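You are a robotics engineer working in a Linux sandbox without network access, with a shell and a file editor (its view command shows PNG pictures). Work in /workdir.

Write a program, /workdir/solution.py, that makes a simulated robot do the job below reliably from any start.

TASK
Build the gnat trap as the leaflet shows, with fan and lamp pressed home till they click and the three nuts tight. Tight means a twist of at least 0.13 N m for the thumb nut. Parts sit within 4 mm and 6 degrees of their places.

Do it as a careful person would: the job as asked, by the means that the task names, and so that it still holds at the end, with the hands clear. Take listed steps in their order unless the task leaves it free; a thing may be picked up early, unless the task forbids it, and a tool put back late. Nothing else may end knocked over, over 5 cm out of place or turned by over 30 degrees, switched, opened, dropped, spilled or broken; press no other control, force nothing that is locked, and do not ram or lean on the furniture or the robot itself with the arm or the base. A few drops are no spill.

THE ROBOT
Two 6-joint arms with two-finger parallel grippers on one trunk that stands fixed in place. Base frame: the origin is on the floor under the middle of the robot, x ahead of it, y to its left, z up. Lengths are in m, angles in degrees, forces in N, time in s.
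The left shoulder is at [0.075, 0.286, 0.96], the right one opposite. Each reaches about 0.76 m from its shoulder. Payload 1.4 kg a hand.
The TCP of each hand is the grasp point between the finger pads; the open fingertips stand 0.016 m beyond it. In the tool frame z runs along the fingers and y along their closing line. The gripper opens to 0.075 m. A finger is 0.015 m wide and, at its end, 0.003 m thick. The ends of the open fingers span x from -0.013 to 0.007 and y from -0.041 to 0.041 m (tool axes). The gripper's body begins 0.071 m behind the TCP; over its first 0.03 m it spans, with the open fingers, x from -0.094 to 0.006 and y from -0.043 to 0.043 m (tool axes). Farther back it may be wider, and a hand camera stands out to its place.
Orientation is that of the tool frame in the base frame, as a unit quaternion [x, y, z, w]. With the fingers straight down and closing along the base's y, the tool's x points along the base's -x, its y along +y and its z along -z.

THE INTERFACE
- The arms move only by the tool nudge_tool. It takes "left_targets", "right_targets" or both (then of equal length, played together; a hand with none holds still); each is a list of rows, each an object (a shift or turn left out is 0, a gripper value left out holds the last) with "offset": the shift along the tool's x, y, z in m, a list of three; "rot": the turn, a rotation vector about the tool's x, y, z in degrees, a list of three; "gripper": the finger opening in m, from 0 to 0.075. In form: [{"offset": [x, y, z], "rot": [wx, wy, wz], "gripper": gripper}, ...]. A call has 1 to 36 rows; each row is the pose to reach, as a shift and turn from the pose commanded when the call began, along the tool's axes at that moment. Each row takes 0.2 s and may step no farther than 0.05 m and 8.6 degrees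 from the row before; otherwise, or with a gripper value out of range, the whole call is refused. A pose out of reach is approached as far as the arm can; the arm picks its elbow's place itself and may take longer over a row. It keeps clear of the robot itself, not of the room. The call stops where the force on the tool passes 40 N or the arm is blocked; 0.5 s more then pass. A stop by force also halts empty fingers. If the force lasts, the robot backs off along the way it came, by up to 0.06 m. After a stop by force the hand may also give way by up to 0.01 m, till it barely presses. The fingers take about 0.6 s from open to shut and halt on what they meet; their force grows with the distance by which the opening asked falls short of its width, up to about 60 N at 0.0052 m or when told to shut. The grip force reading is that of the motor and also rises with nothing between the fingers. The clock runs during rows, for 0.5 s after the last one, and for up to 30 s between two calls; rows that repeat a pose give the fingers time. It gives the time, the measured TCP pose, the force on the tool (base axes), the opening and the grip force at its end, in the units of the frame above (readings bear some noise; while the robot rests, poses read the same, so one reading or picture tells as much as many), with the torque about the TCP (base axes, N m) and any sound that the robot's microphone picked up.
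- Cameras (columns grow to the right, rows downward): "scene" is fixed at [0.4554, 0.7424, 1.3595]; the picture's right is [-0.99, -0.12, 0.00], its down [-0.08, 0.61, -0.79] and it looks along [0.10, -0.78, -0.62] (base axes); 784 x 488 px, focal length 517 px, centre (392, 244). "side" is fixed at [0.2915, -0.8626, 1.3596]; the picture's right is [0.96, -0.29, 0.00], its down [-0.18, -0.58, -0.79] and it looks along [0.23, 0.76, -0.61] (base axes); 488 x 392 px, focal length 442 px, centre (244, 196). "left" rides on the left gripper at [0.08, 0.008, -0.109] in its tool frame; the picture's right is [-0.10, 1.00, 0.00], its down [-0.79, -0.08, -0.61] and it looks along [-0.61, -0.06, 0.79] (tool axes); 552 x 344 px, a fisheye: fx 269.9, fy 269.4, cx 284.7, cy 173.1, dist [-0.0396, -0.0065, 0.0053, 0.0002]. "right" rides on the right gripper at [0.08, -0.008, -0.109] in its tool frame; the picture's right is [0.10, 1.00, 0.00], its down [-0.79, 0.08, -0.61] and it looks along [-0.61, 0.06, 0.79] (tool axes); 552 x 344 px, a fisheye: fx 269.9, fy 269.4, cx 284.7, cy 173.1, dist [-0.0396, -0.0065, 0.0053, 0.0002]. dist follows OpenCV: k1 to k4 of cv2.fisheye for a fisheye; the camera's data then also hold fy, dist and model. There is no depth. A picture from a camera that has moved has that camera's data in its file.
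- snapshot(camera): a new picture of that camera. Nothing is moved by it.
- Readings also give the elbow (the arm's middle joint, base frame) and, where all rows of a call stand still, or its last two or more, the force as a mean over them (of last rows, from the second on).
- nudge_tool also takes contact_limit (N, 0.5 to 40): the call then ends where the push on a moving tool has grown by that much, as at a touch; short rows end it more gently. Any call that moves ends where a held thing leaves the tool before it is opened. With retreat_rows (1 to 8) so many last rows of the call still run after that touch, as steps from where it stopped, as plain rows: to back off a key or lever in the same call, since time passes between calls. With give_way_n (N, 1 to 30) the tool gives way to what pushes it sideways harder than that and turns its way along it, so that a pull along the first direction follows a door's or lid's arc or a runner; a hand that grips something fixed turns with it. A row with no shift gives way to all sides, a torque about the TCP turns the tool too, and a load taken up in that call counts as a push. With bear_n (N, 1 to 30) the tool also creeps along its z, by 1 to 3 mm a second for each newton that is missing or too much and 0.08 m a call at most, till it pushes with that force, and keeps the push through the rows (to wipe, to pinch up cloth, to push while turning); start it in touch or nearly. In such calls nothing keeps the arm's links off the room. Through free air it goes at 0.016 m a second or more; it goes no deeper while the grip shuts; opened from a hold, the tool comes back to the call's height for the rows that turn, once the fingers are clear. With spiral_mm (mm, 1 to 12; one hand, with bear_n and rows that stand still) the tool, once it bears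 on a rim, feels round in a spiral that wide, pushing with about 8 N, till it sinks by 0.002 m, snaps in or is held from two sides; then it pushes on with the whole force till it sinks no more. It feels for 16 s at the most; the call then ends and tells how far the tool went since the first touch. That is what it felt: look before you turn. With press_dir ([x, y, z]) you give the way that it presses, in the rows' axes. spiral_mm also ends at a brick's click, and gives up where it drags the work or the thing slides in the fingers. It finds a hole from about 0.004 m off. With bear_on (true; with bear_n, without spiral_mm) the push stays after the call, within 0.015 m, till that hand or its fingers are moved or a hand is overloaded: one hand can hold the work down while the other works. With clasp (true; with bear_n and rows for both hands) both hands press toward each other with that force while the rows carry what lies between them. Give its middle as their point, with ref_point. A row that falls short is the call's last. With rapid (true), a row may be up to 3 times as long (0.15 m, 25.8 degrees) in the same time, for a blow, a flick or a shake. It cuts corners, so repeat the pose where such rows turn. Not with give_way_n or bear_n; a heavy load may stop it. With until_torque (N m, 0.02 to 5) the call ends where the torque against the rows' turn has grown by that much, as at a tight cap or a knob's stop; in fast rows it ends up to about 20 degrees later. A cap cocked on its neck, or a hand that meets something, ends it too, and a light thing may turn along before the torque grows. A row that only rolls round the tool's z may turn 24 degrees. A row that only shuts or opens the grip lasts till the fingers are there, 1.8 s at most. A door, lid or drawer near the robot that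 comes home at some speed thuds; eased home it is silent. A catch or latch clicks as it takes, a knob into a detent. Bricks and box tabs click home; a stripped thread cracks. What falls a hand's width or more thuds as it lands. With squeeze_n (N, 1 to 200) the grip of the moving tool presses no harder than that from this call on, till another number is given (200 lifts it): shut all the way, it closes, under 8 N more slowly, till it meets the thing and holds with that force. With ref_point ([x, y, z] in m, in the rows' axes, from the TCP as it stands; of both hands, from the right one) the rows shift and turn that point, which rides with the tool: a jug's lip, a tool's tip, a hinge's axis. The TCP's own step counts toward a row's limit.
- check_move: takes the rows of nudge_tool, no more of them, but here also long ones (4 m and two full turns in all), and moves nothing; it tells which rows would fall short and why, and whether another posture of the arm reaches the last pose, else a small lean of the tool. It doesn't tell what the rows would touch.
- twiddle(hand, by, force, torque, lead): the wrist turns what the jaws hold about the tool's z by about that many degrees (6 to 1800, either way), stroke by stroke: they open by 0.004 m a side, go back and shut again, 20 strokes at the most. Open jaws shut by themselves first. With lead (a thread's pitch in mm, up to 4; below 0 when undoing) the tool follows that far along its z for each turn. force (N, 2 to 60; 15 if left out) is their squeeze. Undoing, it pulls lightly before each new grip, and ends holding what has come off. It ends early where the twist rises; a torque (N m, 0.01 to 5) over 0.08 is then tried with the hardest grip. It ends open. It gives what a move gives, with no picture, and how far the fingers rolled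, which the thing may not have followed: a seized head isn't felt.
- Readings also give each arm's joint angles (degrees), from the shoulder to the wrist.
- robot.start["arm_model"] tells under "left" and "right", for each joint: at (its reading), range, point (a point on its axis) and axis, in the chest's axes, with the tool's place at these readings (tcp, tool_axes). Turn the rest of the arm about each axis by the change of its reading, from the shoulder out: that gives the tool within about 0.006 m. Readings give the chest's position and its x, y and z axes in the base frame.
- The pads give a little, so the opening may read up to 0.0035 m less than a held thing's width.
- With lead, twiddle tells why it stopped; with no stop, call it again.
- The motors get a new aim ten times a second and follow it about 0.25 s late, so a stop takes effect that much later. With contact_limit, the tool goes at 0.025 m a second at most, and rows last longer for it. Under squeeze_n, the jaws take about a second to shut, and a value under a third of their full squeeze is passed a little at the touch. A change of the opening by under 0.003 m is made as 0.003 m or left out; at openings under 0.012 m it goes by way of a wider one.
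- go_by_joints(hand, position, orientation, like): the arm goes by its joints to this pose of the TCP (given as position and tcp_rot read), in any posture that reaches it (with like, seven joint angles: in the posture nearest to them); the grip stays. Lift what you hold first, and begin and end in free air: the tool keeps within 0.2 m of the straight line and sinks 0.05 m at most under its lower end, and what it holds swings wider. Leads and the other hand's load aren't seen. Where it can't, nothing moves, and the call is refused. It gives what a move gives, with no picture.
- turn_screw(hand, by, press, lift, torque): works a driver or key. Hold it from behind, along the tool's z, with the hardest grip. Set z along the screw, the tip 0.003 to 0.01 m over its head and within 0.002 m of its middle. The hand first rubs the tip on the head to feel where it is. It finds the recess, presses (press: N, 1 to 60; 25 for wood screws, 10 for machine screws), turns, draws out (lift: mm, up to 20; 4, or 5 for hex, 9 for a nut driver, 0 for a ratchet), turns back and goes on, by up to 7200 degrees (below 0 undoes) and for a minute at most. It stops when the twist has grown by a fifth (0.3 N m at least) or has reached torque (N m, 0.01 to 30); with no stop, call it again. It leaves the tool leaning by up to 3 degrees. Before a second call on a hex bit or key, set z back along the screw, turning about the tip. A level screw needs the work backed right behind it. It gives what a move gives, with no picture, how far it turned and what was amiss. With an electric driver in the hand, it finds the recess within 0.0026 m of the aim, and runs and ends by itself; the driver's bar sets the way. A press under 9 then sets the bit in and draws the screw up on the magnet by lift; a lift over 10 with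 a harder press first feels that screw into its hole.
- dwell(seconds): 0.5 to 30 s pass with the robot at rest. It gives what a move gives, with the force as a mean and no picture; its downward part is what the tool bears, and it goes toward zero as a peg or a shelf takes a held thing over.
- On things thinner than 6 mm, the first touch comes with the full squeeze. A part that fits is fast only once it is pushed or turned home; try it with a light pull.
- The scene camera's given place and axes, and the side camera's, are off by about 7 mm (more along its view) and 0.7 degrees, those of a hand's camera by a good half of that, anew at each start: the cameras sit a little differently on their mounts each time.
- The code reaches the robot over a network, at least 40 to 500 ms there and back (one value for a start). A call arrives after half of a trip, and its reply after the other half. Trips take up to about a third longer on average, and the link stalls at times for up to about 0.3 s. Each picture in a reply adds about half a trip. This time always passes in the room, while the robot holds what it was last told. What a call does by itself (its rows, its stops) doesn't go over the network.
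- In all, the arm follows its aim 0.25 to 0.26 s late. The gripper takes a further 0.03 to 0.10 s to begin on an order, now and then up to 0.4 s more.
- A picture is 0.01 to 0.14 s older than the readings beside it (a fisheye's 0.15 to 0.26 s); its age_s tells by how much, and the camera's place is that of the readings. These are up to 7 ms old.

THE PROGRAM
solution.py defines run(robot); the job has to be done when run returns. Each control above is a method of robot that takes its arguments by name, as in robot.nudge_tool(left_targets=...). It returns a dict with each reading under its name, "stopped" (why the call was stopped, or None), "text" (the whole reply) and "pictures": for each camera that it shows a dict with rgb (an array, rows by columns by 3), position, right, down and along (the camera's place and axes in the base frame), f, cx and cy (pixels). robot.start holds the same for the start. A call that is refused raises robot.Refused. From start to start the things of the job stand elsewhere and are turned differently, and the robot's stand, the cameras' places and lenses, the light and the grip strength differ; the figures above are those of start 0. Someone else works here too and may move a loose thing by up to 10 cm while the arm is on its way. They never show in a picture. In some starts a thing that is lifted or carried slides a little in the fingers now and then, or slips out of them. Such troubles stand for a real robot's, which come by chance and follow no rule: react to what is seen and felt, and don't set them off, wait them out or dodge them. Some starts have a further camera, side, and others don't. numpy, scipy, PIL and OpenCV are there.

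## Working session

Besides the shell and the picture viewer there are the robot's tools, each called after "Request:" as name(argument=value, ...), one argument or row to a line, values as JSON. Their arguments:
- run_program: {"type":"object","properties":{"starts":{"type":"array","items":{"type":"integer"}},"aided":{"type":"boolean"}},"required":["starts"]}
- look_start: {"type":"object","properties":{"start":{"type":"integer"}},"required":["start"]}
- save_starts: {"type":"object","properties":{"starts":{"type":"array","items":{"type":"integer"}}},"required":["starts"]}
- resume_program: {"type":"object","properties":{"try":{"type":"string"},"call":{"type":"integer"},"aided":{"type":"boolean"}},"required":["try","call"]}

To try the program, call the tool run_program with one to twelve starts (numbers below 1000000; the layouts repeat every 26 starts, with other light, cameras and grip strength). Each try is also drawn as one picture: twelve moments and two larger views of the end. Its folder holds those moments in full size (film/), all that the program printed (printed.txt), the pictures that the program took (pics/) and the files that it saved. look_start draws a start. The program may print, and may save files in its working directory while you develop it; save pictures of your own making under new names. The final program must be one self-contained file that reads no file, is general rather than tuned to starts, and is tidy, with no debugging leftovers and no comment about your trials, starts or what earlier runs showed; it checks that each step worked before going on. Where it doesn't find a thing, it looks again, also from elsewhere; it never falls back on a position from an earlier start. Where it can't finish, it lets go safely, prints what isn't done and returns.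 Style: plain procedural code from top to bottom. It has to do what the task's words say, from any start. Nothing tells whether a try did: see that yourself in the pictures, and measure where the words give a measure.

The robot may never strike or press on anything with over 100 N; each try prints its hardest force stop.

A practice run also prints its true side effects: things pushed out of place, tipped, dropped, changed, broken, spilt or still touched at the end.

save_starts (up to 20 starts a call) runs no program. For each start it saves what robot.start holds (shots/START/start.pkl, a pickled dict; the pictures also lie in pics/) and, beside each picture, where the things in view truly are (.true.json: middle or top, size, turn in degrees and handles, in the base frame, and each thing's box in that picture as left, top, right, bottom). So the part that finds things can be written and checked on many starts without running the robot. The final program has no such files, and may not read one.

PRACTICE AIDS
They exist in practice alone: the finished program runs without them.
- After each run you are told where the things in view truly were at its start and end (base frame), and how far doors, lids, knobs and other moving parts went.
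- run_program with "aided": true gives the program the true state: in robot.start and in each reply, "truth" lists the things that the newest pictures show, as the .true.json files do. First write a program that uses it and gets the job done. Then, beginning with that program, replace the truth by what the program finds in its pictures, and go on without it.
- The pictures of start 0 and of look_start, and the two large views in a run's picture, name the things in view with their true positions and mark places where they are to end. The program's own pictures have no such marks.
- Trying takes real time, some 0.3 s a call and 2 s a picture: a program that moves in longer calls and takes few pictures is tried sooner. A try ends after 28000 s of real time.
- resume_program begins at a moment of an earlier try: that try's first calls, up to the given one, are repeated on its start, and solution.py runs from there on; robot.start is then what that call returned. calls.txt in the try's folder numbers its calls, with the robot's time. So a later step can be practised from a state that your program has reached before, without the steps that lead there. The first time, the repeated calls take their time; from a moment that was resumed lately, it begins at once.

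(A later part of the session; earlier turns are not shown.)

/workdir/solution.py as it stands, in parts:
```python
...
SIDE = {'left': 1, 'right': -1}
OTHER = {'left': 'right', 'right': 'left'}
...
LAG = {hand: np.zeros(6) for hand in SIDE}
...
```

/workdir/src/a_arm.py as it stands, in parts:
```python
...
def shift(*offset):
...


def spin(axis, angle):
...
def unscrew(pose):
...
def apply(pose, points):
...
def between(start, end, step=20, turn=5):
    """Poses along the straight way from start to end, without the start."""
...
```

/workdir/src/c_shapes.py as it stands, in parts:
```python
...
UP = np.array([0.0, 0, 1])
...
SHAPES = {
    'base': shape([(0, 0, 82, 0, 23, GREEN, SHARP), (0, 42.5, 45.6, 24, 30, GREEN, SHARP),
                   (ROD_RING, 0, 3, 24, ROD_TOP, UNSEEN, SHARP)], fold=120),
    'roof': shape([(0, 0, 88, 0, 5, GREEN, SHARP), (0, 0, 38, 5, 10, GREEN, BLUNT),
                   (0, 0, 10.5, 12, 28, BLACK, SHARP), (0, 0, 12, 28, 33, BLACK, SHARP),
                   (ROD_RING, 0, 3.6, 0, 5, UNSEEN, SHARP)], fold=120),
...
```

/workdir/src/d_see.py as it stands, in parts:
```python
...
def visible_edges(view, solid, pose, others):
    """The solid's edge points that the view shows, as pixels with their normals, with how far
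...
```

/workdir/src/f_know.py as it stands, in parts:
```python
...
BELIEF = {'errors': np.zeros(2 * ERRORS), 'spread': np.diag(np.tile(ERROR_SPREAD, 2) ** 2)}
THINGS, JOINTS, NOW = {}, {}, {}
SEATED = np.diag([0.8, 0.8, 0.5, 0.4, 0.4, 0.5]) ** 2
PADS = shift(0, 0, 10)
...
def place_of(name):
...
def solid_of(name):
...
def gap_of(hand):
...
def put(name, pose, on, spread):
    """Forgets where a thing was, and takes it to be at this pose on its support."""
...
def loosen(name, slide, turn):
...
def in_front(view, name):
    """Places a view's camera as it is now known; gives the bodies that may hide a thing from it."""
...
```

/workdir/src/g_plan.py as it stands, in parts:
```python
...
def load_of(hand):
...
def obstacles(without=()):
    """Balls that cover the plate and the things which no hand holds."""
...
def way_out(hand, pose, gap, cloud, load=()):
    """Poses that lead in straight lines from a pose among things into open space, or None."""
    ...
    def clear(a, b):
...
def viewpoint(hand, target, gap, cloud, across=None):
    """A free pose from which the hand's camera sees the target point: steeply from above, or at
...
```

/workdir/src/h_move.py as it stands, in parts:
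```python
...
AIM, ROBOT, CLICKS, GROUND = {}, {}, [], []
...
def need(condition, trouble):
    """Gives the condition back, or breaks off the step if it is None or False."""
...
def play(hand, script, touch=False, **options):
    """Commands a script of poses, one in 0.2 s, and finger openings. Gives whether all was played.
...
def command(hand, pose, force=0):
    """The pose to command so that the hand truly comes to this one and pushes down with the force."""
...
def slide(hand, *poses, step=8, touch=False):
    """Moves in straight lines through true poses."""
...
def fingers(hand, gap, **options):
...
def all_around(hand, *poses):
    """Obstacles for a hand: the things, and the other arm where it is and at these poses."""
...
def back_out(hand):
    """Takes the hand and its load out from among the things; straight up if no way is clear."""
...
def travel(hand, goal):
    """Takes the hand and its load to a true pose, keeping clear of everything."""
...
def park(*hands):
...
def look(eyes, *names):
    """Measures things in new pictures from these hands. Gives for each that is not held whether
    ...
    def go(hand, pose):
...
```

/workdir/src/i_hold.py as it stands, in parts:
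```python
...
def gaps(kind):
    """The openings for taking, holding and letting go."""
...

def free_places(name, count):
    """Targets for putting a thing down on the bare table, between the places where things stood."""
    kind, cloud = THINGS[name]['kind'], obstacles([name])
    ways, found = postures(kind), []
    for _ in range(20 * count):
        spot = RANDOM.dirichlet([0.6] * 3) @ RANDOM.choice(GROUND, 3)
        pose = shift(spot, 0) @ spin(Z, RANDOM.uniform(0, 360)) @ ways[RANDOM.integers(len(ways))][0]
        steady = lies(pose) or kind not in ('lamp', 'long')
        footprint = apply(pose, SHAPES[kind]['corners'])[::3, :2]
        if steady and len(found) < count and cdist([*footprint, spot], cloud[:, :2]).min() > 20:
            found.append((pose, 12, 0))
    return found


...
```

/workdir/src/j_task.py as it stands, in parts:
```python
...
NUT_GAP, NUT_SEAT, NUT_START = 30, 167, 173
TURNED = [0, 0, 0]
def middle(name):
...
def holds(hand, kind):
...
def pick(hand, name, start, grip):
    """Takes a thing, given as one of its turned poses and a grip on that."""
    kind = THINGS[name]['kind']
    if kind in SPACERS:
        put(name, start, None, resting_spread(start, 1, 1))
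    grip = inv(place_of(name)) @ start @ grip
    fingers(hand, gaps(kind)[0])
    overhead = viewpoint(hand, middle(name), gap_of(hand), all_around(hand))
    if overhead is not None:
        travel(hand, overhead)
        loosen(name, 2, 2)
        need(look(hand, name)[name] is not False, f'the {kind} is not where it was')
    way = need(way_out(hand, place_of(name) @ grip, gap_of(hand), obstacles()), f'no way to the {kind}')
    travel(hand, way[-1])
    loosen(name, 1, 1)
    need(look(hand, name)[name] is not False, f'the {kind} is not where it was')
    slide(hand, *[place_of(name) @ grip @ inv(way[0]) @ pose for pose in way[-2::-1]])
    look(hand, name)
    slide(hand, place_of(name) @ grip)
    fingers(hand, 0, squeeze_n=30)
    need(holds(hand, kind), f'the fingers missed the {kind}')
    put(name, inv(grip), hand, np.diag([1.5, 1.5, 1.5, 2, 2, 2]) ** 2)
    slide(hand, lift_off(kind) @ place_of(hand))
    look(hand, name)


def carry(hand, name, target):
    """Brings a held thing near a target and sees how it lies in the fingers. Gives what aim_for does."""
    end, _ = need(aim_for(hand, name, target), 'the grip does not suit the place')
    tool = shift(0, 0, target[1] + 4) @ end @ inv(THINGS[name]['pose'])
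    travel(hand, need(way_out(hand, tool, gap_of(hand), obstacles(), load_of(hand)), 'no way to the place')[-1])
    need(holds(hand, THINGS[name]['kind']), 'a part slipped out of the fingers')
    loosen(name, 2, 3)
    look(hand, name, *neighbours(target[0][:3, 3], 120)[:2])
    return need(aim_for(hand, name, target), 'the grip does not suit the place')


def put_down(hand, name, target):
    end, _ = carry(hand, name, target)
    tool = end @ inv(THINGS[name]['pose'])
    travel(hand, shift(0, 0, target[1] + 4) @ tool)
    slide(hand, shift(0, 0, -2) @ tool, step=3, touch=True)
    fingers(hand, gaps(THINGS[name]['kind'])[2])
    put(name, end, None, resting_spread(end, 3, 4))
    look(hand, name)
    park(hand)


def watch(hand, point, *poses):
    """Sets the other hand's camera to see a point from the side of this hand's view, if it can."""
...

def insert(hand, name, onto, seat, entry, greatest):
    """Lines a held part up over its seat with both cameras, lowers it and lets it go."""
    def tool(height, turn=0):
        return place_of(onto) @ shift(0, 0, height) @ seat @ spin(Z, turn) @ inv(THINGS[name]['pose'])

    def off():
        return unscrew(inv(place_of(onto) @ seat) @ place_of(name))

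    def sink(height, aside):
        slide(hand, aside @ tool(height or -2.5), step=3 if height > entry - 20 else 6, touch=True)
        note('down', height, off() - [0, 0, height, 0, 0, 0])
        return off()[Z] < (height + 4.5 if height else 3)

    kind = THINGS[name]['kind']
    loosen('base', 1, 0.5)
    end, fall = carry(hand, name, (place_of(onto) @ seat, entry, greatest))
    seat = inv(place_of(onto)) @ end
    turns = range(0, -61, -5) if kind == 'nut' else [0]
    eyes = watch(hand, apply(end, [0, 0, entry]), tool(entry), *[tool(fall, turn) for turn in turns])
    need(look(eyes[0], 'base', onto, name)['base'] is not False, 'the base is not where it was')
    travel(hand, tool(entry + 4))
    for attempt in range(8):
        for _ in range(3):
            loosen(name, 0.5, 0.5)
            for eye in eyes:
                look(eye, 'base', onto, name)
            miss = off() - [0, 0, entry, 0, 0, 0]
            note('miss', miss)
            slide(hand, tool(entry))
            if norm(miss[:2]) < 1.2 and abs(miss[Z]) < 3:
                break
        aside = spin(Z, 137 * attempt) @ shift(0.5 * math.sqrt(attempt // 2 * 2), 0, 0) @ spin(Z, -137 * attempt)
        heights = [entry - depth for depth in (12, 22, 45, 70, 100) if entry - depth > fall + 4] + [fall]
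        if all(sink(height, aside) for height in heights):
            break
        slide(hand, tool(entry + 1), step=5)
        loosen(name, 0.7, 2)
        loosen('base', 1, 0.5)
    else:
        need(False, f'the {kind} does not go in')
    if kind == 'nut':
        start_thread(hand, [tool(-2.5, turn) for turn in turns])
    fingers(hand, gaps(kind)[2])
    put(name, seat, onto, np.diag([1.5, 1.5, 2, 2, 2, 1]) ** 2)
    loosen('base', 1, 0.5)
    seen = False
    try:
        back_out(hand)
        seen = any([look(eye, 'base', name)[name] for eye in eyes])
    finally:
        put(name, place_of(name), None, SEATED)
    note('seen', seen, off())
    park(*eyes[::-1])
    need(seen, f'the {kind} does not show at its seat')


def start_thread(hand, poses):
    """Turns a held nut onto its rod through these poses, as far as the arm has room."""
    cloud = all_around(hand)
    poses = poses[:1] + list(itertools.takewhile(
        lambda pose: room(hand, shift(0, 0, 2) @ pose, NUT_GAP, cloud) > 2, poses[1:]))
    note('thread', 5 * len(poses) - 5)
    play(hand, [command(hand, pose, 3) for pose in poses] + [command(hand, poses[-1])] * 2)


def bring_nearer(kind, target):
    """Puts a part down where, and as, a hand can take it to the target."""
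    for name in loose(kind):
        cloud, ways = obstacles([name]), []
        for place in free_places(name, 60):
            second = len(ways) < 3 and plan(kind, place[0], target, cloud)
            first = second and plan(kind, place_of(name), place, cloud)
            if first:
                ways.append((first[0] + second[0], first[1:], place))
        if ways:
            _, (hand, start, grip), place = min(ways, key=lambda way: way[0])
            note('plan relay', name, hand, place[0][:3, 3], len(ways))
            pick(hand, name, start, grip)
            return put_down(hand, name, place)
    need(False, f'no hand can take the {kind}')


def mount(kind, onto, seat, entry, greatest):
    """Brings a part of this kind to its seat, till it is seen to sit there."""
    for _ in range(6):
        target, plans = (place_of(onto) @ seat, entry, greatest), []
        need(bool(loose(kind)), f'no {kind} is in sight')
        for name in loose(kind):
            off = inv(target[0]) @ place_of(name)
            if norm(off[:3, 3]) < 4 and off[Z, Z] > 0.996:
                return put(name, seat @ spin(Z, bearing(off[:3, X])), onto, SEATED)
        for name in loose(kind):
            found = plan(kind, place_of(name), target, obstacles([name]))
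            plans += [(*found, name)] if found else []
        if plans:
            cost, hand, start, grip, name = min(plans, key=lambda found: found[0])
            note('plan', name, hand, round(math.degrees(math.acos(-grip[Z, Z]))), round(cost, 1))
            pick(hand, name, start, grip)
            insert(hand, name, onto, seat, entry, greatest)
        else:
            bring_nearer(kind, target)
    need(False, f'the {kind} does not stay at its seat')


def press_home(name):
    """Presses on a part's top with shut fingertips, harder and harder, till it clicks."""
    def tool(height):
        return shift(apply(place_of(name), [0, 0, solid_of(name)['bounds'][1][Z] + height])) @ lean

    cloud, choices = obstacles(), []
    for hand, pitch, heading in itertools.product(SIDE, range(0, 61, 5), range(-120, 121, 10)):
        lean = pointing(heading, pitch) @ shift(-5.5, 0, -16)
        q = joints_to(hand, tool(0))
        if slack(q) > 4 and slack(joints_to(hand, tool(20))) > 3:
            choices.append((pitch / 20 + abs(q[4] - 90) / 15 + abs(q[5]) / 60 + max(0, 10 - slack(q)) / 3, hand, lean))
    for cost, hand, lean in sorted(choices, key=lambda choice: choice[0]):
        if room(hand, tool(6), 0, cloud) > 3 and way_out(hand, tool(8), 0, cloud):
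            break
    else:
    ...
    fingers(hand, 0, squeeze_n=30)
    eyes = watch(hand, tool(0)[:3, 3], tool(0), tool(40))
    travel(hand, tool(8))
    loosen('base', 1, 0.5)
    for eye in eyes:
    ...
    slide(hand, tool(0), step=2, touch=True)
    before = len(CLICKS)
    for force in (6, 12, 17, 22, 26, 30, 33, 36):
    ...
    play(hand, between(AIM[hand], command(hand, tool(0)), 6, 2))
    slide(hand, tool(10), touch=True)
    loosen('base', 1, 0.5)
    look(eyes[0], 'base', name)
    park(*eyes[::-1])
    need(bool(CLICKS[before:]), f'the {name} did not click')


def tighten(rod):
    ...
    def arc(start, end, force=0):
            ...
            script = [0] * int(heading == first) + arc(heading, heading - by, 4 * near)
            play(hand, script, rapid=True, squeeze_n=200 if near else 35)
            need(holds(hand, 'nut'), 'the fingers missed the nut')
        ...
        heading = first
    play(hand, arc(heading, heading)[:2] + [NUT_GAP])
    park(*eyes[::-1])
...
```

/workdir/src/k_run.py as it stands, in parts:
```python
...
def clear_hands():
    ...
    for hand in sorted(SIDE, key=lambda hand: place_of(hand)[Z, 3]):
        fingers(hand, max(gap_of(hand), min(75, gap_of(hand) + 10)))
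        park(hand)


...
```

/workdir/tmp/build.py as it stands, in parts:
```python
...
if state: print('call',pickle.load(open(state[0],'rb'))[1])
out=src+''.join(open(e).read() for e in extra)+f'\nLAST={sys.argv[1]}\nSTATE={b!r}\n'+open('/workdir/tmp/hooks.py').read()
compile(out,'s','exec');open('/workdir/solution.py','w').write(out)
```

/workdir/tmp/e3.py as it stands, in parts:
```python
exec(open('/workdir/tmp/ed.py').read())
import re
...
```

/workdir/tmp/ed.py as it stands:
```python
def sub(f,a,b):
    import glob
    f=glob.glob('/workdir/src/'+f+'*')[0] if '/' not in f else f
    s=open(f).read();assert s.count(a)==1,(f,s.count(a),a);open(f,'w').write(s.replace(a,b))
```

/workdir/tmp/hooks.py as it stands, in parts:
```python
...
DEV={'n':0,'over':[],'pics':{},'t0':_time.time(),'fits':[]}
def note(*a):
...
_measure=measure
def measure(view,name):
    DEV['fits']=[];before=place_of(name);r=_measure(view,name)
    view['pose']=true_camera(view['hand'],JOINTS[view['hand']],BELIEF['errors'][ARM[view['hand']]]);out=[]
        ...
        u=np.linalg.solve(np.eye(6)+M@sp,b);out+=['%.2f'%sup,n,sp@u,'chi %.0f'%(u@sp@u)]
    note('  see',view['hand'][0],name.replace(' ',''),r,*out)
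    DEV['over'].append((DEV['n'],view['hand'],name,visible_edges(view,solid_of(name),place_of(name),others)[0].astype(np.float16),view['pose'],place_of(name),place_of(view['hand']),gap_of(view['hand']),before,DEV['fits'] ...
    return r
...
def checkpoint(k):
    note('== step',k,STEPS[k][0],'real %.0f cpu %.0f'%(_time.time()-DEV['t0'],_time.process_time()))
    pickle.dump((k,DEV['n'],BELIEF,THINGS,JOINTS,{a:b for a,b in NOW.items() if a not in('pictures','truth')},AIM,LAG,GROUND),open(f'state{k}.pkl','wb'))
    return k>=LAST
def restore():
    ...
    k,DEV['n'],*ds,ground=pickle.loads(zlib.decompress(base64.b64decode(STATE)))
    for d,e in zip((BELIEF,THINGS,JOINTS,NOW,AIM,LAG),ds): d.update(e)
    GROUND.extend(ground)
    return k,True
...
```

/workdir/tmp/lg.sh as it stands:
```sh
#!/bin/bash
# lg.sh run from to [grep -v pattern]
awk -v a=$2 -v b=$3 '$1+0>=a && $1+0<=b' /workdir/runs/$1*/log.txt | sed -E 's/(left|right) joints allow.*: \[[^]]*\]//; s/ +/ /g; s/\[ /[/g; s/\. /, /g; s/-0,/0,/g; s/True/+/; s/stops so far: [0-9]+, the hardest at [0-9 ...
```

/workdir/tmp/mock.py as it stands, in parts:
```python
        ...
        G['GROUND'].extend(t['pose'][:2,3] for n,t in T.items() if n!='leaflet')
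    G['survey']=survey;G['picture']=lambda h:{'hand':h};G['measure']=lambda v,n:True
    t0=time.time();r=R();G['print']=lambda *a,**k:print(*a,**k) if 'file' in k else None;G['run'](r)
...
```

```bash
cd /workdir; cat > tmp/e.py <<'E'
exec(open('/workdir/tmp/ed.py').read())
sub('i_','def free_places(name, count):','def free_places(name, count, fall):')
sub('i_','found.append((pose, 12, 0))','found.append((pose, fall + 12, fall))')
sub('j_','''    grip = inv(place_of(name)) @ start @ grip
''','''    grip = inv(place_of(name)) @ start @ grip
    CLICKS.clear()
''')
s=open('src/j_task.py').read()
s=s.replace('look(hand, name','look([hand], name')
a=s.index('def insert(');b=s.index('def start_thread')
s=s[:a]+'''def insert(hand, name, onto, seat, entry, greatest):
    """Lines a held part up over its seat with both cameras, lowers it and lets it go.
    Where it meets the rim, it is lifted and tried a little to the side."""
    def tool(height, turn=0):
        return aside @ place_of(onto) @ shift(0, 0, height) @ seat @ spin(Z, turn) @ inv(THINGS[name]['pose'])

    def off(height):
        return (place_of(name) - tool(height) @ THINGS[name]['pose'])[:3, 3]

    def slid():
        return norm(unscrew(inv(held) @ THINGS[name]['pose'])) > 6

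    def sinks(height):
        slide(hand, tool(height or -2.5), step=3 if height > entry - 20 else 6, touch=True)
        note('down', height, off(height), NOW[hand + '_wrist_force'][Z])
        return off(height)[Z] + NOW[hand + '_wrist_force'][Z] < 8.7

    kind, held = THINGS[name]['kind'], np.eye(4)
    turns = range(0, -61, -5) if kind == 'nut' else [0]
    for attempt in range(14):
        aside = shift(spin(Z, 137 * attempt)[:3, X] * 0.6 * math.sqrt(max(0, attempt - 1)))
        loosen('base', 1, 0.5)
        if slid():
            park(OTHER[hand])
            end, fall = carry(hand, name, (place_of(onto) @ seat, entry, greatest))
            seat, held = inv(place_of(onto)) @ end, THINGS[name]['pose']
            eyes = watch(hand, apply(end, [0, 0, entry]), tool(entry), *[tool(fall, turn) for turn in turns])
            need(look(eyes[:1], 'base', onto)['base'] is not False, 'the base is not where it was')
            way = need(way_out(hand, tool(entry + 4), gap_of(hand), obstacles(), load_of(hand)), 'no way to the seat')
            travel(hand, between(way[0], way[:2][-1], 14)[0])
        for _ in range(4):
            need(holds(hand, kind), 'a part slipped out of the fingers')
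            look(eyes, 'base', onto, name)
            if slid():
                break
            miss = off(entry)
            note('miss', miss)
            slide(hand, tool(entry))
            if norm(miss[:2]) < 2 and abs(miss[Z]) < 3.5:
                break
        if not slid():
            if all(map(sinks, [entry - depth for depth in (12, 25, 60, 100) if entry - depth > fall + 3] + [fall])):
                break
            slide(hand, tool(entry + 1), step=5)
    else:
        need(False, f'the {kind} does not go in')
    if kind in ('rotor', 'lamp'):
        push_till_click(hand, tool(0))
    if kind == 'nut':
        start_thread(hand, [tool(-2.5, turn) for turn in turns])
    let_go(eyes, name, onto, seat)


def let_go(eyes, name, onto, seat):
    """Opens the fingers on a seated part and sees where it stays; from above, if need be."""
    hand, verdicts = THINGS[name]['on'], []
    fingers(hand, gaps(THINGS[name]['kind'])[2])
    put(name, seat, onto, np.diag([1.5, 1.5, 2, 2, 2, 1]) ** 2)
    loosen('base', 1, 0.5)
    try:
        back_out(hand)
        verdicts.append(look(eyes, 'base', name)[name])
        for eye in eyes:
            post = None if any(verdicts) else viewpoint(eye, middle(name), gap_of(eye), all_around(eye))
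            if post is not None:
                travel(eye, post)
                verdicts.append(look([eye], 'base', name)[name])
    finally:
        note('seen', verdicts, unscrew(inv(seat) @ THINGS[name]['pose']))
        put(name, place_of(name), None, SEATED)
    park(*eyes[::-1])
    need(any(verdicts) or False not in verdicts, 'the part does not show at its seat')


def push_till_click(hand, pose):
    """Pushes down at a pose, harder and harder, till something clicks."""
    for force in range(8, 63, 6):
        goal = command(hand, pose, force)
        if CLICKS or not play(hand, between(AIM[hand], goal, 3, 1) + [goal] * 2, touch=True):
            break
        note('press', force, unscrew(inv(pose) @ place_of(hand)))
        dev_look(OTHER[hand])  # dev
        if NOW[hand + '_wrist_force'][Z] > 37:
            break
    goal = command(hand, pose)
    play(hand, between(AIM[hand], goal, 6, 2) + [goal], touch=True)


'''+s[b:]
a=s.index('    before = len(CLICKS)');b=s.index('    slide(hand, tool(10), touch=True)')
s=s[:a]+'    push_till_click(hand, tool(0))\n'+s[b:]
open('src/j_task.py','w').write(s)
sub('j_','''    end, _ = carry(hand, name, target)
    tool = end @ inv(THINGS[name]['pose'])
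    travel(hand, shift(0, 0, target[1] + 4) @ tool)
    slide(hand, shift(0, 0, -2) @ tool, step=3, touch=True)
''','''    end, fall = carry(hand, name, target)
    tool = end @ inv(THINGS[name]['pose'])
    travel(hand, shift(0, 0, target[1] + 4) @ tool)
    slide(hand, shift(0, 0, fall or -2) @ tool, step=3, touch=True)
''')
sub('j_','''    loosen(name, 2, 3)
''','')
sub('j_','[command(hand, poses[-1])] * 2)','[command(hand, poses[-1])] * 2, touch=True)')
sub('j_','free_places(name, 60)','free_places(name, 60, 0)')
sub('j_','''norm(off[:3, 3]) < 4 and off[Z, Z] > 0.996:''','''norm(off[:3, 3]) < 4 and norm(off[:3, Z] - UP) * np.clip(SHAPES[kind]['bounds'][1][X], 15, 50) < 3:''')
sub('j_','''    cloud, choices = obstacles(), []
''','''    if CLICKS:
        return
    cloud, choices = obstacles(), []
''')
sub('j_','''    for eye in eyes:
        look(eye, 'base', THINGS[name]['on'], name)
    slide(hand, tool(5))
    slide(hand, tool(0), step=2, touch=True)
''','''    look(eyes, 'base', THINGS[name]['on'], name)
    slide(hand, tool(5))
    slide(hand, tool(-2), step=2, touch=True)
''')
sub('j_',"look(eyes[0], 'base', name)","look(eyes[:1], 'base', name)")
sub('j_',"bool(CLICKS[before:])","bool(CLICKS)")
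sub('j_','''        for eye in eyes:
            look(eye, 'base', 'roof', name)
''','''        look(eyes, 'base', 'roof', name)
''')
sub('j_',"play(hand, script, rapid=True,","play(hand, script, touch=True, rapid=True,")
sub('j_',"arc(heading, heading)[:2] + [NUT_GAP])","arc(heading, heading)[:2] + [NUT_GAP], touch=True)")
sub('k_','free_places(name, 60)','free_places(name, 60, 30)')
sub('k_','max(gap_of(hand), min(75, gap_of(hand) + 10))','gap_of(hand) + 10')
h='/workdir/tmp/hooks.py'
sub(h,'''def measure(view,name):
''','''def held_note(views,name,before,outcomes):
    best=max(outcomes,key=lambda o:o[0])
    note('  held',name.replace(' ',''),'SLID' if best[2] else '',unscrew(inv(PADS)@THINGS[name]['pose']@inv(before[1][name]['pose'])@PADS),*best[4],'| still',*outcomes[0][4])
    for view in views:
        others=in_front(view,name)
        DEV['over'].append((view['n'],view['hand'],name,visible_edges(view,solid_of(name),place_of(name),others)[0].astype(np.float16),view['pose'],place_of(name),place_of(view['hand']),gap_of(view['hand']),place_of(THINGS[name]['on'])@before[1][name]['pose'],None))
_picture=picture
def picture(*a):
    v=_picture(*a);v['n']=DEV['n'];return v
def dev_look(hand): ROBOT['robot'].snapshot(camera=hand)
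def measure(view,name):
    if THINGS[name]['on'] in SIDE: return _measure(view,name)
''')
sub(h,"DEV['over'].append((DEV['n'],view['hand'],name,visible_edges(view,solid_of(name),place_of(name),others)[0].astype(np.float16),view['pose'],place_of(name),place_of(view['hand']),gap_of(view['hand']),before,","DEV['over'].append((view['n'],view['hand'],name,visible_edges(view,solid_of(name),place_of(name),others)[0].astype(np.float16),view['pose'],place_of(name),place_of(view['hand']),gap_of(view['hand']),before,")
sub(h,"note('  see',view['hand'][0],","note('  see',view['hand'][0]+str(view['n']),")
sub(h,"AIM,LAG,GROUND)","AIM,{'CLICKS':CLICKS,'TURNED':TURNED},GROUND)")
sub(h,"    for d,e in zip((BELIEF,THINGS,JOINTS,NOW,AIM,LAG),ds): d.update(e)\n","    for d,e in zip((BELIEF,THINGS,JOINTS,NOW,AIM),ds): d.update(e)\n    CLICKS.extend(ds[5].get('CLICKS',[]));TURNED[:]=ds[5].get('TURNED',[0,0,0])\n")
sub('/workdir/tmp/mock.py',"G['picture']=lambda h:{'hand':h};G['measure']=lambda v,n:True","G['look']=lambda e,*n:dict.fromkeys(n,True);G['dev_look']=lambda h:0")
E
python3 tmp/e.py; python3 tmp/build.py 99; (timeout 550 python3 tmp/mock.py 1 > tmp/m1.txt 2>&1 & timeout 550 python3 tmp/mock.py 3 > tmp/m2.txt 2>&1; wait); cat tmp/m1.txt tmp/m2.txt
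```

```text
1 calls 545 t 1394 cpu 214 cup L 60 1.6|lure L 25 1.2|short 1 R 60 1.5|short 3 R 60 1.0|short 2 L 60 1.0|duct L 35 1.8|rotor L 25 1.0|grid L 56 2.1|lamp R 80 2.4|long 2 L 50 0.8|long 3 R 45 0.7|long 1 R 30 0.5|roof R 45 0.9|nut 3 R 50 2.3|turn nut 3 L 55 20.0 -75.0|relay nut 1 R [430.8 7. 0. ] 3|nut 1 L 20 1.3|turn nut 1 L 35 10.0 -90.0|nut 2 R 25 1.8|turn nut 2 R 35 75.0 -25.0
3 calls 536 t 1369 cpu 187 cup R 60 2.0|lure R 25 1.0|short 3 R 60 1.5|short 2 L 60 1.0|short 1 R 15 1.1|duct R 35 2.0|rotor R 45 1.4|relay grid L [476.6 -50.2 0. ] 3|grid R 25 1.1|lamp L 80 1.7|long 2 R 40 0.6|long 3 R 25 0.4|long 1 R 25 0.4|roof R 25 0.7|nut 1 R 35 2.0|turn nut 1 R 55 55.0 -45.0|nut 3 R 20 1.5|turn nut 3 R 35 50.0 -50.0|nut 2 R 10 1.4|turn nut 2 R 35 25.0 -75.0
```

```bash
cd /workdir; python3 tmp/build.py 99 runs/023_start29/state15.pkl
```

```text
call 1024
```

Request:
resume_program(
  try="023_start29",
  call=864,
)

```text
start 29: the program ran to its end; ended at 3205 s after 565 calls; force stops 1, the hardest at 40 N; side effects: none; picture: runs/026_start29/film.png
truly, at the start (base frame, m): gnat trap base middle [0.58, -0.214, 0.807], turned -95.0 degrees; catch cup middle [0.411, 0.151, 0.74], turned 50.0 degrees; scent lure middle [0.466, -0.054, 0.732], turned 179.0 degrees; fan duct middle [0.584, 0.08, 0.737], turned -106.0 degrees; lamp grid middle [0.679, 0.254, 0.732], turned -89.0 degrees; rain roof middle [0.569, -0.578, 0.736], turned 146.0 degrees; short spacer middle [0.557, -0.417, 0.742], turned 100.0 degrees; long spacer middle [0.429, -0.244, 0.774], turned -84.0 degrees; short spacer middle [0.524, -0.06, 0.742], turned 129.0 degrees; long spacer middle [0.434, -0.293, 0.774], turned -84.0 degrees; short spacer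 middle [0.384, -0.179, 0.742], turned -41.0 degrees; long spacer middle [0.439, -0.343, 0.774], turned -84.0 degrees; fan rotor middle [0.364, 0.284, 0.73], turned -56.0 degrees; violet lamp middle [0.311, 0.054, 0.731], turned -174.0 degrees; thumb nut middle [0.356, -0.462, 0.726], turned 49.0 degrees; thumb nut middle [0.291, -0.43, 0.726], turned -76.0 degrees
truly, at the end (base frame, m): gnat trap base middle [0.545, -0.226, 0.807], turned -131.0 degrees; catch cup middle [0.544, -0.225, 0.764], turned -87.0 degrees; fan duct middle [0.558, -0.236, 0.805], turned -131.0 degrees; lamp grid middle [0.546, -0.226, 0.828], turned 145.0 degrees; rain roof middle [0.546, -0.225, 0.898], turned 109.0 degrees; short spacer middle [0.593, -0.267, 0.766], turned 56.0 degrees; long spacer middle [0.484, -0.246, 0.838], turned -120.0 degrees; short spacer middle [0.557, -0.162, 0.766], turned 79.0 degrees; long spacer middle [0.593, -0.267, 0.838], turned -102.0 degrees; short spacer middle [0.484, -0.246, 0.766], turned 154.0 degrees; long spacer middle [0.557, -0.162, 0.838], turned -93.0 degrees; fan rotor middle [0.544, -0.226, 0.809], turned -155.0 degrees; violet lamp middle [0.546, -0.226, 0.849], turned 115.0 degrees; thumb nut middle [0.557, -0.163, 0.893], turned -15.0 degrees; thumb nut middle [0.508, -0.264, 0.893], turned 112.0 degrees; thumb nut middle [0.593, -0.268, 0.893], turned 140.0 degrees
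Trouble with a nut: the hand met something on its way.
Trouble with a nut's tightening: the fingers missed the nut.
Trouble with a nut's tightening: the base is not in sight.
Trouble with a nut's tightening: the base is not in sight.
Trouble with a nut's tightening: the base is not in sight.
Trouble with a nut's tightening: the base is not in sight.
Trouble with a nut's tightening: the base is not in sight.
Not done: a nut's tightening
```

```bash
cd /workdir; grep -nE "==|TROUBLE|plan|seen|thread|survey" runs/026*/log.txt | cut -c1-150
```

```text
1:1024 == step 15 a nut real 1639 cpu 1
2:1024 plan nut 4 right 35 1.7
5:1026 TROUBLE the hand met something on its way 1103
38:1069 survey missing []
39:1069 == step 15 a nut real 1725 cpu 25
40:1069 plan nut 4 right 35 1.8
73:1095 thread 35
81:1100 seen [True] [ 1.4 -0.9  0.3 -1.   0.5 -0. ]
84:1102 == step 16 a nut's tightening real 1850 cpu 36
85:1102 plan turn nut 4 right 55 55.0 -45.0
200:1178 == step 17 a nut real 2720 cpu 39
201:1178 plan nut 5 right 20 1.5
239:1207 thread 60
247:1212 seen [True] [ 0.3 -2.6  0.6 -1.3  2.2  0. ]
250:1214 == step 18 a nut's tightening real 2855 cpu 48
251:1214 plan turn nut 5 right 35 50.0 -50.0
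409:1307 == step 19 a nut real 3662 cpu 54
410:1307 plan nut 6 right 5 1.5
442:1332 thread 60
450:1337 seen [True] [-0.3 -1.9  0.5 -6.3 -6.6 -0. ]
453:1339 == step 20 a nut's tightening real 3776 cpu 61
454:1339 plan turn nut 6 right 35 25.0 -75.0
505:1374 TROUBLE the fingers missed the nut 1644
536:1419 TROUBLE the base is not in sight 1180
565:1461 TROUBLE the base is not in sight 1180
594:1503 TROUBLE the base is not in sight 1180
623:1545 TROUBLE the base is not in sight 1180
651:1587 TROUBLE the base is not in sight 1180
654:1589 == end real 4720 cpu 218
```

View /workdir/runs/026_start29/film.png

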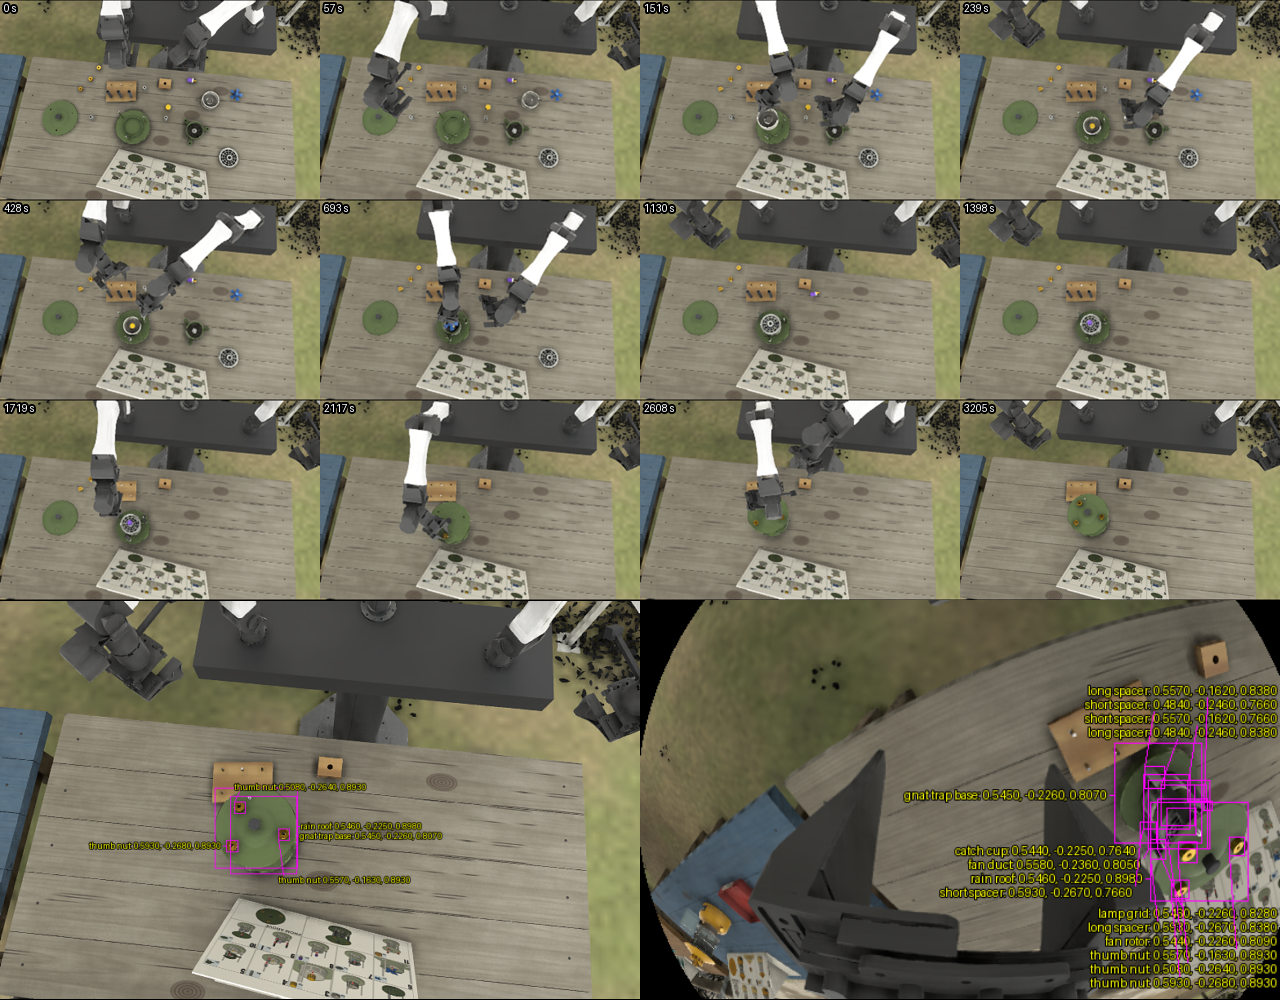

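```bash
cd /workdir; W=170 tmp/lg.sh 026 1081 1178 'see [lr][0-9]+ (roof)|  \. r 1[0-9] .*gap(29|30)' | sed 's/^ *//' | head -130
```

```text
1081 r 3 t1952 z48.0 F [0.3 -0.5 -1.5] T-0.01 gap21.0/27 
1082 r 32 t1959 z234.1 F [-3.6 -1.3 -1.3] T0.03 gap21.0/27 
1083 held nut4 [0.1 0, -0.2 0, 0.2 0, ] 0.97 | still 0.97
1083 see r1083 base + 0.81 21 [-0.4 1.6 -1.5 0, 0.2 -1, ] chi 2
1084 l 2 t1961 z280.1 F [0, 0.8 0.7] T0.02 gap74.9/0 
1085 l 27 t1967 z293.4 F [-2.6 1.3 -1.2] T0.01 gap74.9/0 
1086 see l1086 base + 0.77 99 [-0.7 -2.1 1, 0, -0.2 -0.4] chi 3
1087 r 2 t1968 z227.4 F [-3.9 -0.9 -2.1] T0.00 gap21.0/27 
1088 r 2 t1970 z217.7 F [6.1 0.2 0.2] T0.01 gap21.0/27 
1090 see l1089 base + 0.73 109 [-0.2 0.6 0.2 0, 0, 0, ] chi 1
1090 see r1090 base + 0.84 25 [0.9 0.1 0.6 0, -0.1 0.1] chi 1
1090 held nut4 [-0.7 0.1 1, -0.1 -0.4 0, ] 0.85 0.98 | still 0.85 0.98
1090 miss [-0.3 -0.5 12.1]
1091 r 3 t1972 z204.0 F [4.1 0.4 0.4] T0.02 gap21.0/27 
1093 see l1092 base + 0.76 99 [-0.1 0.4 0.1 0, 0, 0, ] chi 1
1093 see r1093 base + 0.79 14 [-0.2 0.1 -0.1 0, 0, 0, ] chi 0
1093 held nut4 [-0.1 0, 0.2 0.1 -0.1 -0.1] 0.79 0.97 | still 0.79 0.97
1093 miss [0.4 -0.2 -1.9]
1094 r 2 t1975 z205.0 F [2, 0.3 -0.1] T0.00 gap21.0/26 
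1095 r 4 t1976 z200.7 F [5, 1, 5.3] T0.05 gap19.6/26 
1095 down 0.0 [1.9 -0.4 -0.2] 5.3
1095 thread 35
1096 r 10 t1979 z200.1 F [7, 1.5 0, ] T0.03 gap19.6/26 
1097 r 2 t1981 z200.5 F [0.6 -0.3 1.5] T0.02 gap26.6/0 
1098 r 6 t1984 z240.8 F [0.4 -0.2 -1.6] T0.03 gap26.6/0 
1100 see l1099 base + 0.81 95 [-0.2 1, 0, 0, 0, 0.1] chi 1
1100 see r1100 base None 0.83 12 [2.2 1.2 1, 0.1 -0.2 0.2] chi 3
1100 see l1099 nut4 + 0.95 39 [1.6 -0.2 0.6 -2.4 0.2 0, ] chi 3
1100 see r1100 nut4 + 0.89 70 [0.1 -2.1 1.4 1.3 0.2 0, ] chi 3
1100 seen [+] [1.4 -0.9 0.3 -1, 0.5 0, ]
1101 r 21 t1989 z281.8 F [1.2 -0.9 1, ] T-0.01 gap26.6/0 
1102 l 27 t1995 z282.9 F [0.8 0.6 1.5] T-0.02 gap74.9/0 
1102 == step 16 a nut's tightening real 1850 cpu 36
1102 plan turn nut 4 right 55 55.0 -45.0
1103 r 2 t1997 z281.7 F [-0.3 0.4 -0.7] T0.00 gap29.6/0 
1104 r 21 t2002 z244.3 F [-7.2 0.6 -1.5] T-0.03 gap29.6/0 
1105 r 5 t2004 z212.5 F [3.4 -1.2 0.2] T0.01 gap29.6/0 
1106 see r1106 base + 0.68 25 [-0.6 -0.8 -1, -0.1 0.1 0.4] chi 1
1106 see r1106 nut4 + 0.94 83 [0, 0, 1.2 0.1 -0.3 0, ] chi 4
1107 r 5 t2006 z200.8 F [-0.8 0.1 -0.1] T0.02 gap29.6/0 
1107 nut z 173.75 0 base [570.9 -221.4] -7.0
1108 r 13 t2009 z198.7 F [-3.4 -3.2 0.6] T0.03 gap19.4/32 + 35 
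1109 r 12 t2014 z199.9 F [-2.7 0.3 0.3] T0.00 gap30.4/0 + 
1110 r 13 t2018 z196.8 F [-1.6 -1.8 0.4] T0.05 gap19.7/30 + 35 
1111 r 12 t2021 z198.3 F [-3.6 1, -0.7] T-0.02 gap29.7/0 + 
1112 r 13 t2024 z195.7 F [-2.5 -1.8 0, ] T0.01 gap19.7/33 + 35 
1113 r 12 t2028 z198.2 F [1.2 0.7 -1, ] T0.00 gap29.7/0 + 
1114 r 13 t2031 z195.0 F [-2.8 -2.2 -0.1] T0.03 gap19.7/31 + 35 
1115 r 12 t2035 z197.5 F [5.1 -1.1 0.5] T0.01 gap29.7/0 + 
1116 see r1116 base + 0.78 32 [0.4 -1.7 0.1 -0.1 0, -0.1] chi 1
1116 see r1116 nut4 + 0.69 81 [-0.2 -0.8 0.3 -0.4 0.1 0, ] chi 12
1117 r 2 t2036 z197.3 F [-3.7 1, -0.5] T-0.02 gap29.7/0 
1117 nut z 172.13 400.0 base [570.6 -221.3] -7.49
1118 r 13 t2040 z195.4 F [-2.3 -2.1 0.9] T0.05 gap19.7/33 + 35 
1119 r 12 t2043 z197.2 F [-7.1 0.6 -1.1] T-0.01 gap29.7/0 + 
1120 r 13 t2047 z195.7 F [-3.9 -1.6 0.1] T-0.02 gap19.7/32 + 35 
1121 r 12 t2051 z196.9 F [-3.5 0.4 -0.8] T-0.03 gap29.7/0 + 
1122 r 13 t2055 z194.2 F [-1.8 -2.3 -0.1] T0.01 gap20.4/30 + 35 
1123 r 12 t2058 z196.1 F [-3.4 1.1 -0.1] T0.00 gap30.2/0 + 
1124 r 13 t2062 z194.6 F [-3.1 -2.3 -0.4] T0.01 gap20.8/33 + 35 
1125 r 12 t2065 z195.9 F [-3, 1.2 -0.3] T-0.01 gap29.8/0 + 
1126 see r1126 base + 0.80 30 [-0.4 -0.1 -0.3 -0.1 0, 1.1] chi 2
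1126 see r1126 nut4 + 0.78 83 [-0.1 0, 0.1 -0.2 0.2 0, ] chi 2
1127 r 2 t2067 z195.2 F [1.1 -0.5 0.3] T-0.03 gap29.8/0 
1127 nut z 170.85 800.0 base [570.6 -222.1] -6.14
1128 r 13 t2070 z193.6 F [-2, -1.9 -0.1] T0.04 gap20.9/32 + 35 
1129 r 12 t2074 z195.5 F [-2.3 0.7 -0.5] T0.01 gap29.9/0 + 
1130 r 13 t2077 z194.3 F [-1.6 -1.8 -0.1] T0.05 gap20.0/30 + 35 
1131 r 12 t2081 z193.4 F [3.8 0.1 0, ] T0.00 gap30.0/0 + 
1132 r 13 t2084 z192.3 F [-2.3 -2, 0.4] T0.03 gap19.8/30 + 35 
1133 r 12 t2088 z195.8 F [-7.5 1.4 -0.1] T-0.03 gap29.8/0 + 
1134 r 13 t2091 z194.1 F [2.1 0.7 1.5] T0.07 gap19.7/32 + 35 
1135 r 12 t2095 z195.3 F [-3.8 0, 0.2] T0.00 gap29.7/0 + 
1136 see r1136 base + 0.69 32 [1.6 -0.8 1.3 0.1 -0.2 -0.8] chi 3
1136 see r1136 nut4 + 0.59 83 [-0.3 -0.4 0.2 -0.2 0.1 0, ] chi 5
1137 r 2 t2096 z195.5 F [-3.6 0.8 -0.2] T-0.03 gap29.7/0 
1137 nut z 169.52 1200.0 base [571.4 -221.4] -7.3
1138 r 13 t2100 z194.4 F [-3.9 -1.2 -0.2] T0.03 gap19.6/31 + 35 
1139 r 12 t2104 z195.6 F [-3.9 1.4 1.1] T-0.01 gap29.6/0 + 
1140 r 13 t2107 z193.7 F [1.9 0.3 2, ] T0.06 gap19.6/33 + 35 
1141 r 12 t2110 z195.1 F [-0.8 0.5 0.6] T-0.01 gap29.6/0 + 
1142 r 13 t2114 z193.4 F [-4.7 -1.7 -0.2] T0.04 gap19.6/31 + 35 
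1143 r 12 t2118 z194.5 F [-3.5 0.8 -0.2] T-0.02 gap29.6/0 + 
1144 r 13 t2121 z192.7 F [-4.1 -2.5 0.2] T-0.01 gap19.7/32 + 35 
1145 r 12 t2125 z193.3 F [2.5 -0.4 0.2] T0.04 gap29.6/0 + 
1146 see r1146 base + 0.81 26 [-0.8 -1, -2.1 0, 0.2 0.5] chi 3
1146 see r1146 nut4 None 0.31 81 [-0.2 -1.4 -0.1 0.1 0, 0, ] chi 3
1147 r 2 t2126 z191.1 F [0.2 0.8 0.6] T0.01 gap29.6/0 
1147 nut z 168.55 1600.0 base [571.8 -221.8] -6.73
1148 r 13 t2130 z189.6 F [-3.2 -2.2 -0.6] T0.04 gap19.8/32 + 35 
1149 r 12 t2134 z193.0 F [1.1 0.6 0.7] T-0.01 gap29.8/0 + 
1150 r 13 t2138 z191.1 F [7.9 2.6 -1.1] T-0.02 gap20.4/30 + 35 
1151 r 12 t2142 z192.3 F [2.7 -0.9 1.3] T-0.01 gap30.4/0 + 
1152 r 13 t2145 z190.6 F [-3.9 -2.1 0.6] T0.00 gap20.9/31 + 35 
1153 r 12 t2148 z192.0 F [-5.9 1.6 -0.5] T-0.06 gap29.9/0 + 
1154 r 13 t2152 z190.8 F [-1.5 -2.5 0.5] T0.08 gap20.9/31 + 35 
1155 r 12 t2155 z192.9 F [-3.4 0.9 -0.7] T-0.01 gap29.9/0 + 
1156 see r1156 base + 0.87 30 [-0.9 -1.8 -0.6 0, 0.1 -0.4] chi 2
1156 see r1156 nut4 + 0.69 64 [0, 0.1 0.1 -0.1 0.1 0, ] chi 2
1157 r 2 t2157 z192.8 F [1.1 0.4 0.9] T-0.05 gap29.9/0 
1157 nut z 167.61 2000.0 base [570.7 -223.7] -6.76
1158 r 13 t2161 z189.8 F [-2.9 -1.2 -0.3] T0.10 gap19.8/31 + 35 
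1159 r 12 t2164 z191.6 F [-4.9 0.9 -0.8] T-0.04 gap29.8/0 + 
1160 see r1160 base + 0.74 35 [1.2 -0.6 1.9 -0.1 -0.3 -0.3] chi 3
1160 see r1160 nut4 + 0.78 51 [0.6 2.8 -0.5 0, 0.1 0, ] chi 6
1161 r 2 t2165 z192.0 F [3.4 -0.8 -0.3] T0.01 gap29.8/0 
1161 nut z 167.15 2100.0 base [570, -222.1] -7.64
1162 r 7 t2168 z192.3 F [6.4 -0.5 1.6] T0.04 gap19.5/55 + 200 
1162 twist 2115.0 0.0 0 base [570, -222.1] -7.64
1163 r 7 t2170 z193.3 F [5.9 -0.6 1.5] T0.06 gap19.4/55 + 200 
1163 twist 2145.0 0.02 0 base [570, -222.1] -7.64
1164 r 7 t2172 z191.6 F [0.8 -2.5 0.4] T0.08 gap19.4/55 + 200 
1164 twist 2175.0 0.04 0 base [570, -222.1] -7.64
1165 r 7 t2174 z188.6 F [-1.9 -2.1 1, ] T0.03 gap19.2/55 + 200 
1165 twist 2200.0 -0.01 0 base [570, -222.1] -7.64
1166 r 14 t2178 z193.1 F [-3.3 0, 0, ] T0.00 gap30.2/0 + 
1167 see r1167 base + 0.82 34 [1.9 0.4 2, 0, -0.3 -1.4] chi 5
1167 see r1167 nut4 + 0.85 59 [0.1 -0.1 -0.5 0.1 0.2 0, ] chi 3
1168 r 2 t2179 z195.1 F [-4.1 0.9 0.2] T-0.01 gap30.2/0 
1168 nut z 166.97 2200.0 base [571, -221.9] -8.9
1169 r 8 t2182 z196.1 F [-0.3 -0.6 3.8] T0.04 gap20.1/55 + 200 
1169 twist 2230.0 0.0 0 base [571, -221.9] -8.9
1170 r 7 t2184 z195.9 F [-2.8 -1.5 3.2] T0.15 gap19.2/55 + 200 
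1171 see r1171 base + 0.68 38 [-1.5 -1.6 -1.4 -0.1 0.2 0.3] chi 2
1171 see r1171 nut4 None 0.00 0 [0, 0, 0, 0, 0, 0.] chi 0
1171 twist 2260.0 0.11 0 base [570.8 -222.4] -8.58
1172 r 6 t2186 z194.5 F [-2, -2.4 3.6] T0.36 gap19.2/55 + 200 
1173 see r1173 base + 0.87 31 [-1.5 0.5 -2.6 -0.1 0.3 -0.6] chi 6
1173 see r1173 nut4 None 0.00 0 [0, 0, 0, 0, 0, 0.] chi 0
1173 twist 2275.0 0.32 1 base [570.7 -221.8] -9.41
```

```bash
cd /workdir; W=150 tmp/lg.sh 026 1174 1176 'see' | sed 's/^ *//';  W=150 tmp/lg.sh 026 1203 1307 'see [lr]|gap(29|30)| 35 $' | sed 's/^ *//'
```

```text
1174 r 6 t2188 z192.3 F [-2.2 -2.5 5.6] T0.34 gap19.6/55 + 200 
1175 twist 2290.0 0.31 2 base [571.2 -222, ] -9.41
1176 r 3 t2190 z193.3 F [-1.5 -0.8 1, ] T-0.01 gap29.6/0 
1203 r 3 t2240 z202.9 F [5.6 0.9 -2.4] T0.02 gap19.5/26 
1205 held nut5 [-0.3 0.1 0.2 0.3 -0.9 -0.1] 0.76 0.96 | still 0.76 0.96
1205 miss [0.8 1.1 -2.9]
1206 r 2 t2242 z208.1 F [-3.4 -1, -0.8] T-0.01 gap19.5/26 
1207 r 5 t2244 z200.8 F [1.9 1.1 4.5] T0.00 gap19.5/27 
1207 down 0.0 [0.8 0.1 0.2] 4.5
1207 thread 60
1208 r 15 t2247 z199.4 F [4, 1.1 4.4] T0.03 gap19.5/27 
1209 r 2 t2249 z199.8 F [0.3 0, 0.7] T0.02 gap26.5/0 
1210 r 5 t2251 z228.5 F [-0.5 -0.2 -0.5] T0.03 gap26.5/0 
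1212 seen [+] [0.3 -2.6 0.6 -1.3 2.2 0, ]
1213 r 21 t2256 z282.5 F [0.6 0.2 0.2] T0.00 gap26.5/0 
1214 l 24 t2262 z281.4 F [1.7 1.3 0.4] T0.01 gap74.9/0 
1214 == step 18 a nut's tightening real 2855 cpu 48
1214 plan turn nut 5 right 35 50.0 -50.0
1216 l 2 t2265 z281.4 F [0.8 1.1 -0.5] T-0.03 gap74.9/0 
1217 l 24 t2271 z279.0 F [1.8 0.4 0.5] T-0.01 gap74.9/0 
1222 nut z 174.15 0 base [572.6 -220.4] -10.11
1233 nut z 172.25 400.0 base [573.6 -219.6] -10.23
1244 nut z 171.04 800.0 base [574.5 -218.9] -10.0
1255 nut z 169.7 1200.0 base [573.6 -217.5] -10.13
1266 nut z 168.63 1600.0 base [571.3 -215.6] -11.92
1277 nut z 167.52 2000.0 base [570.3 -214.6] -12.97
1282 nut z 167.21 2100.0 base [570.2 -214.4] -13.47
1283 r 7 t2442 z191.7 F [2, -0.3 5.8] T0.03 gap20.4/55 + 200 
1283 twist 2115.0 0.01 0 base [570.2 -214.4] -13.47
1284 r 7 t2444 z191.9 F [-0.7 -1.3 2.5] T0.00 gap20.2/55 + 200 
1284 twist 2145.0 -0.02 0 base [570.2 -214.4] -13.47
1285 r 7 t2446 z189.8 F [-0.2 -3.1 2.3] T0.00 gap19.4/56 + 200 
1285 twist 2175.0 -0.02 0 base [570.2 -214.4] -13.47
1286 r 7 t2448 z188.0 F [-3, -4, 1.1] T0.12 gap19.2/55 + 200 
1287 twist 2200.0 0.1 0 base [568.5 -213.7] -13.53
1291 nut z 167.03 2200.0 base [567.6 -213.6] -15.45
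1292 r 7 t2456 z191.3 F [1.3 0.2 3.4] T0.11 gap19.2/55 + 200 
1293 twist 2215.0 0.09 0 base [567.6 -213.4] -15.42
1294 r 6 t2458 z191.6 F [5.2 0, 4.4] T0.12 gap19.2/55 + 200 
1295 twist 2230.0 0.1 0 base [567.6 -213.5] -14.98
1296 r 6 t2461 z191.5 F [2.6 -1.8 4.8] T0.18 gap19.2/55 + 200 
1297 twist 2245.0 0.16 0 base [567.5 -213.4] -14.72
1298 r 6 t2463 z190.5 F [-0.7 -4.1 1.5] T0.14 gap19.2/55 + 200 
1299 twist 2260.0 0.12 0 base [557.7 -215, ] -16.98
1300 r 6 t2465 z191.3 F [5.7 -2.5 0.3] T0.26 gap19.2/55 + 200 
1301 twist 2275.0 0.24 1 base [557.7 -215, ] -16.98
1302 r 6 t2467 z189.7 F [0.4 -4.2 0.1] T0.29 gap19.2/55 + 200 
1303 twist 2290.0 0.27 2 base [557.7 -215, ] -16.98
1307 l 24 t2481 z284.0 F [1.7 0.6 -0.4] T-0.02 gap74.9/0 
1307 == step 19 a nut real 3662 cpu 54
1307 plan nut 6 right 5 1.5
```

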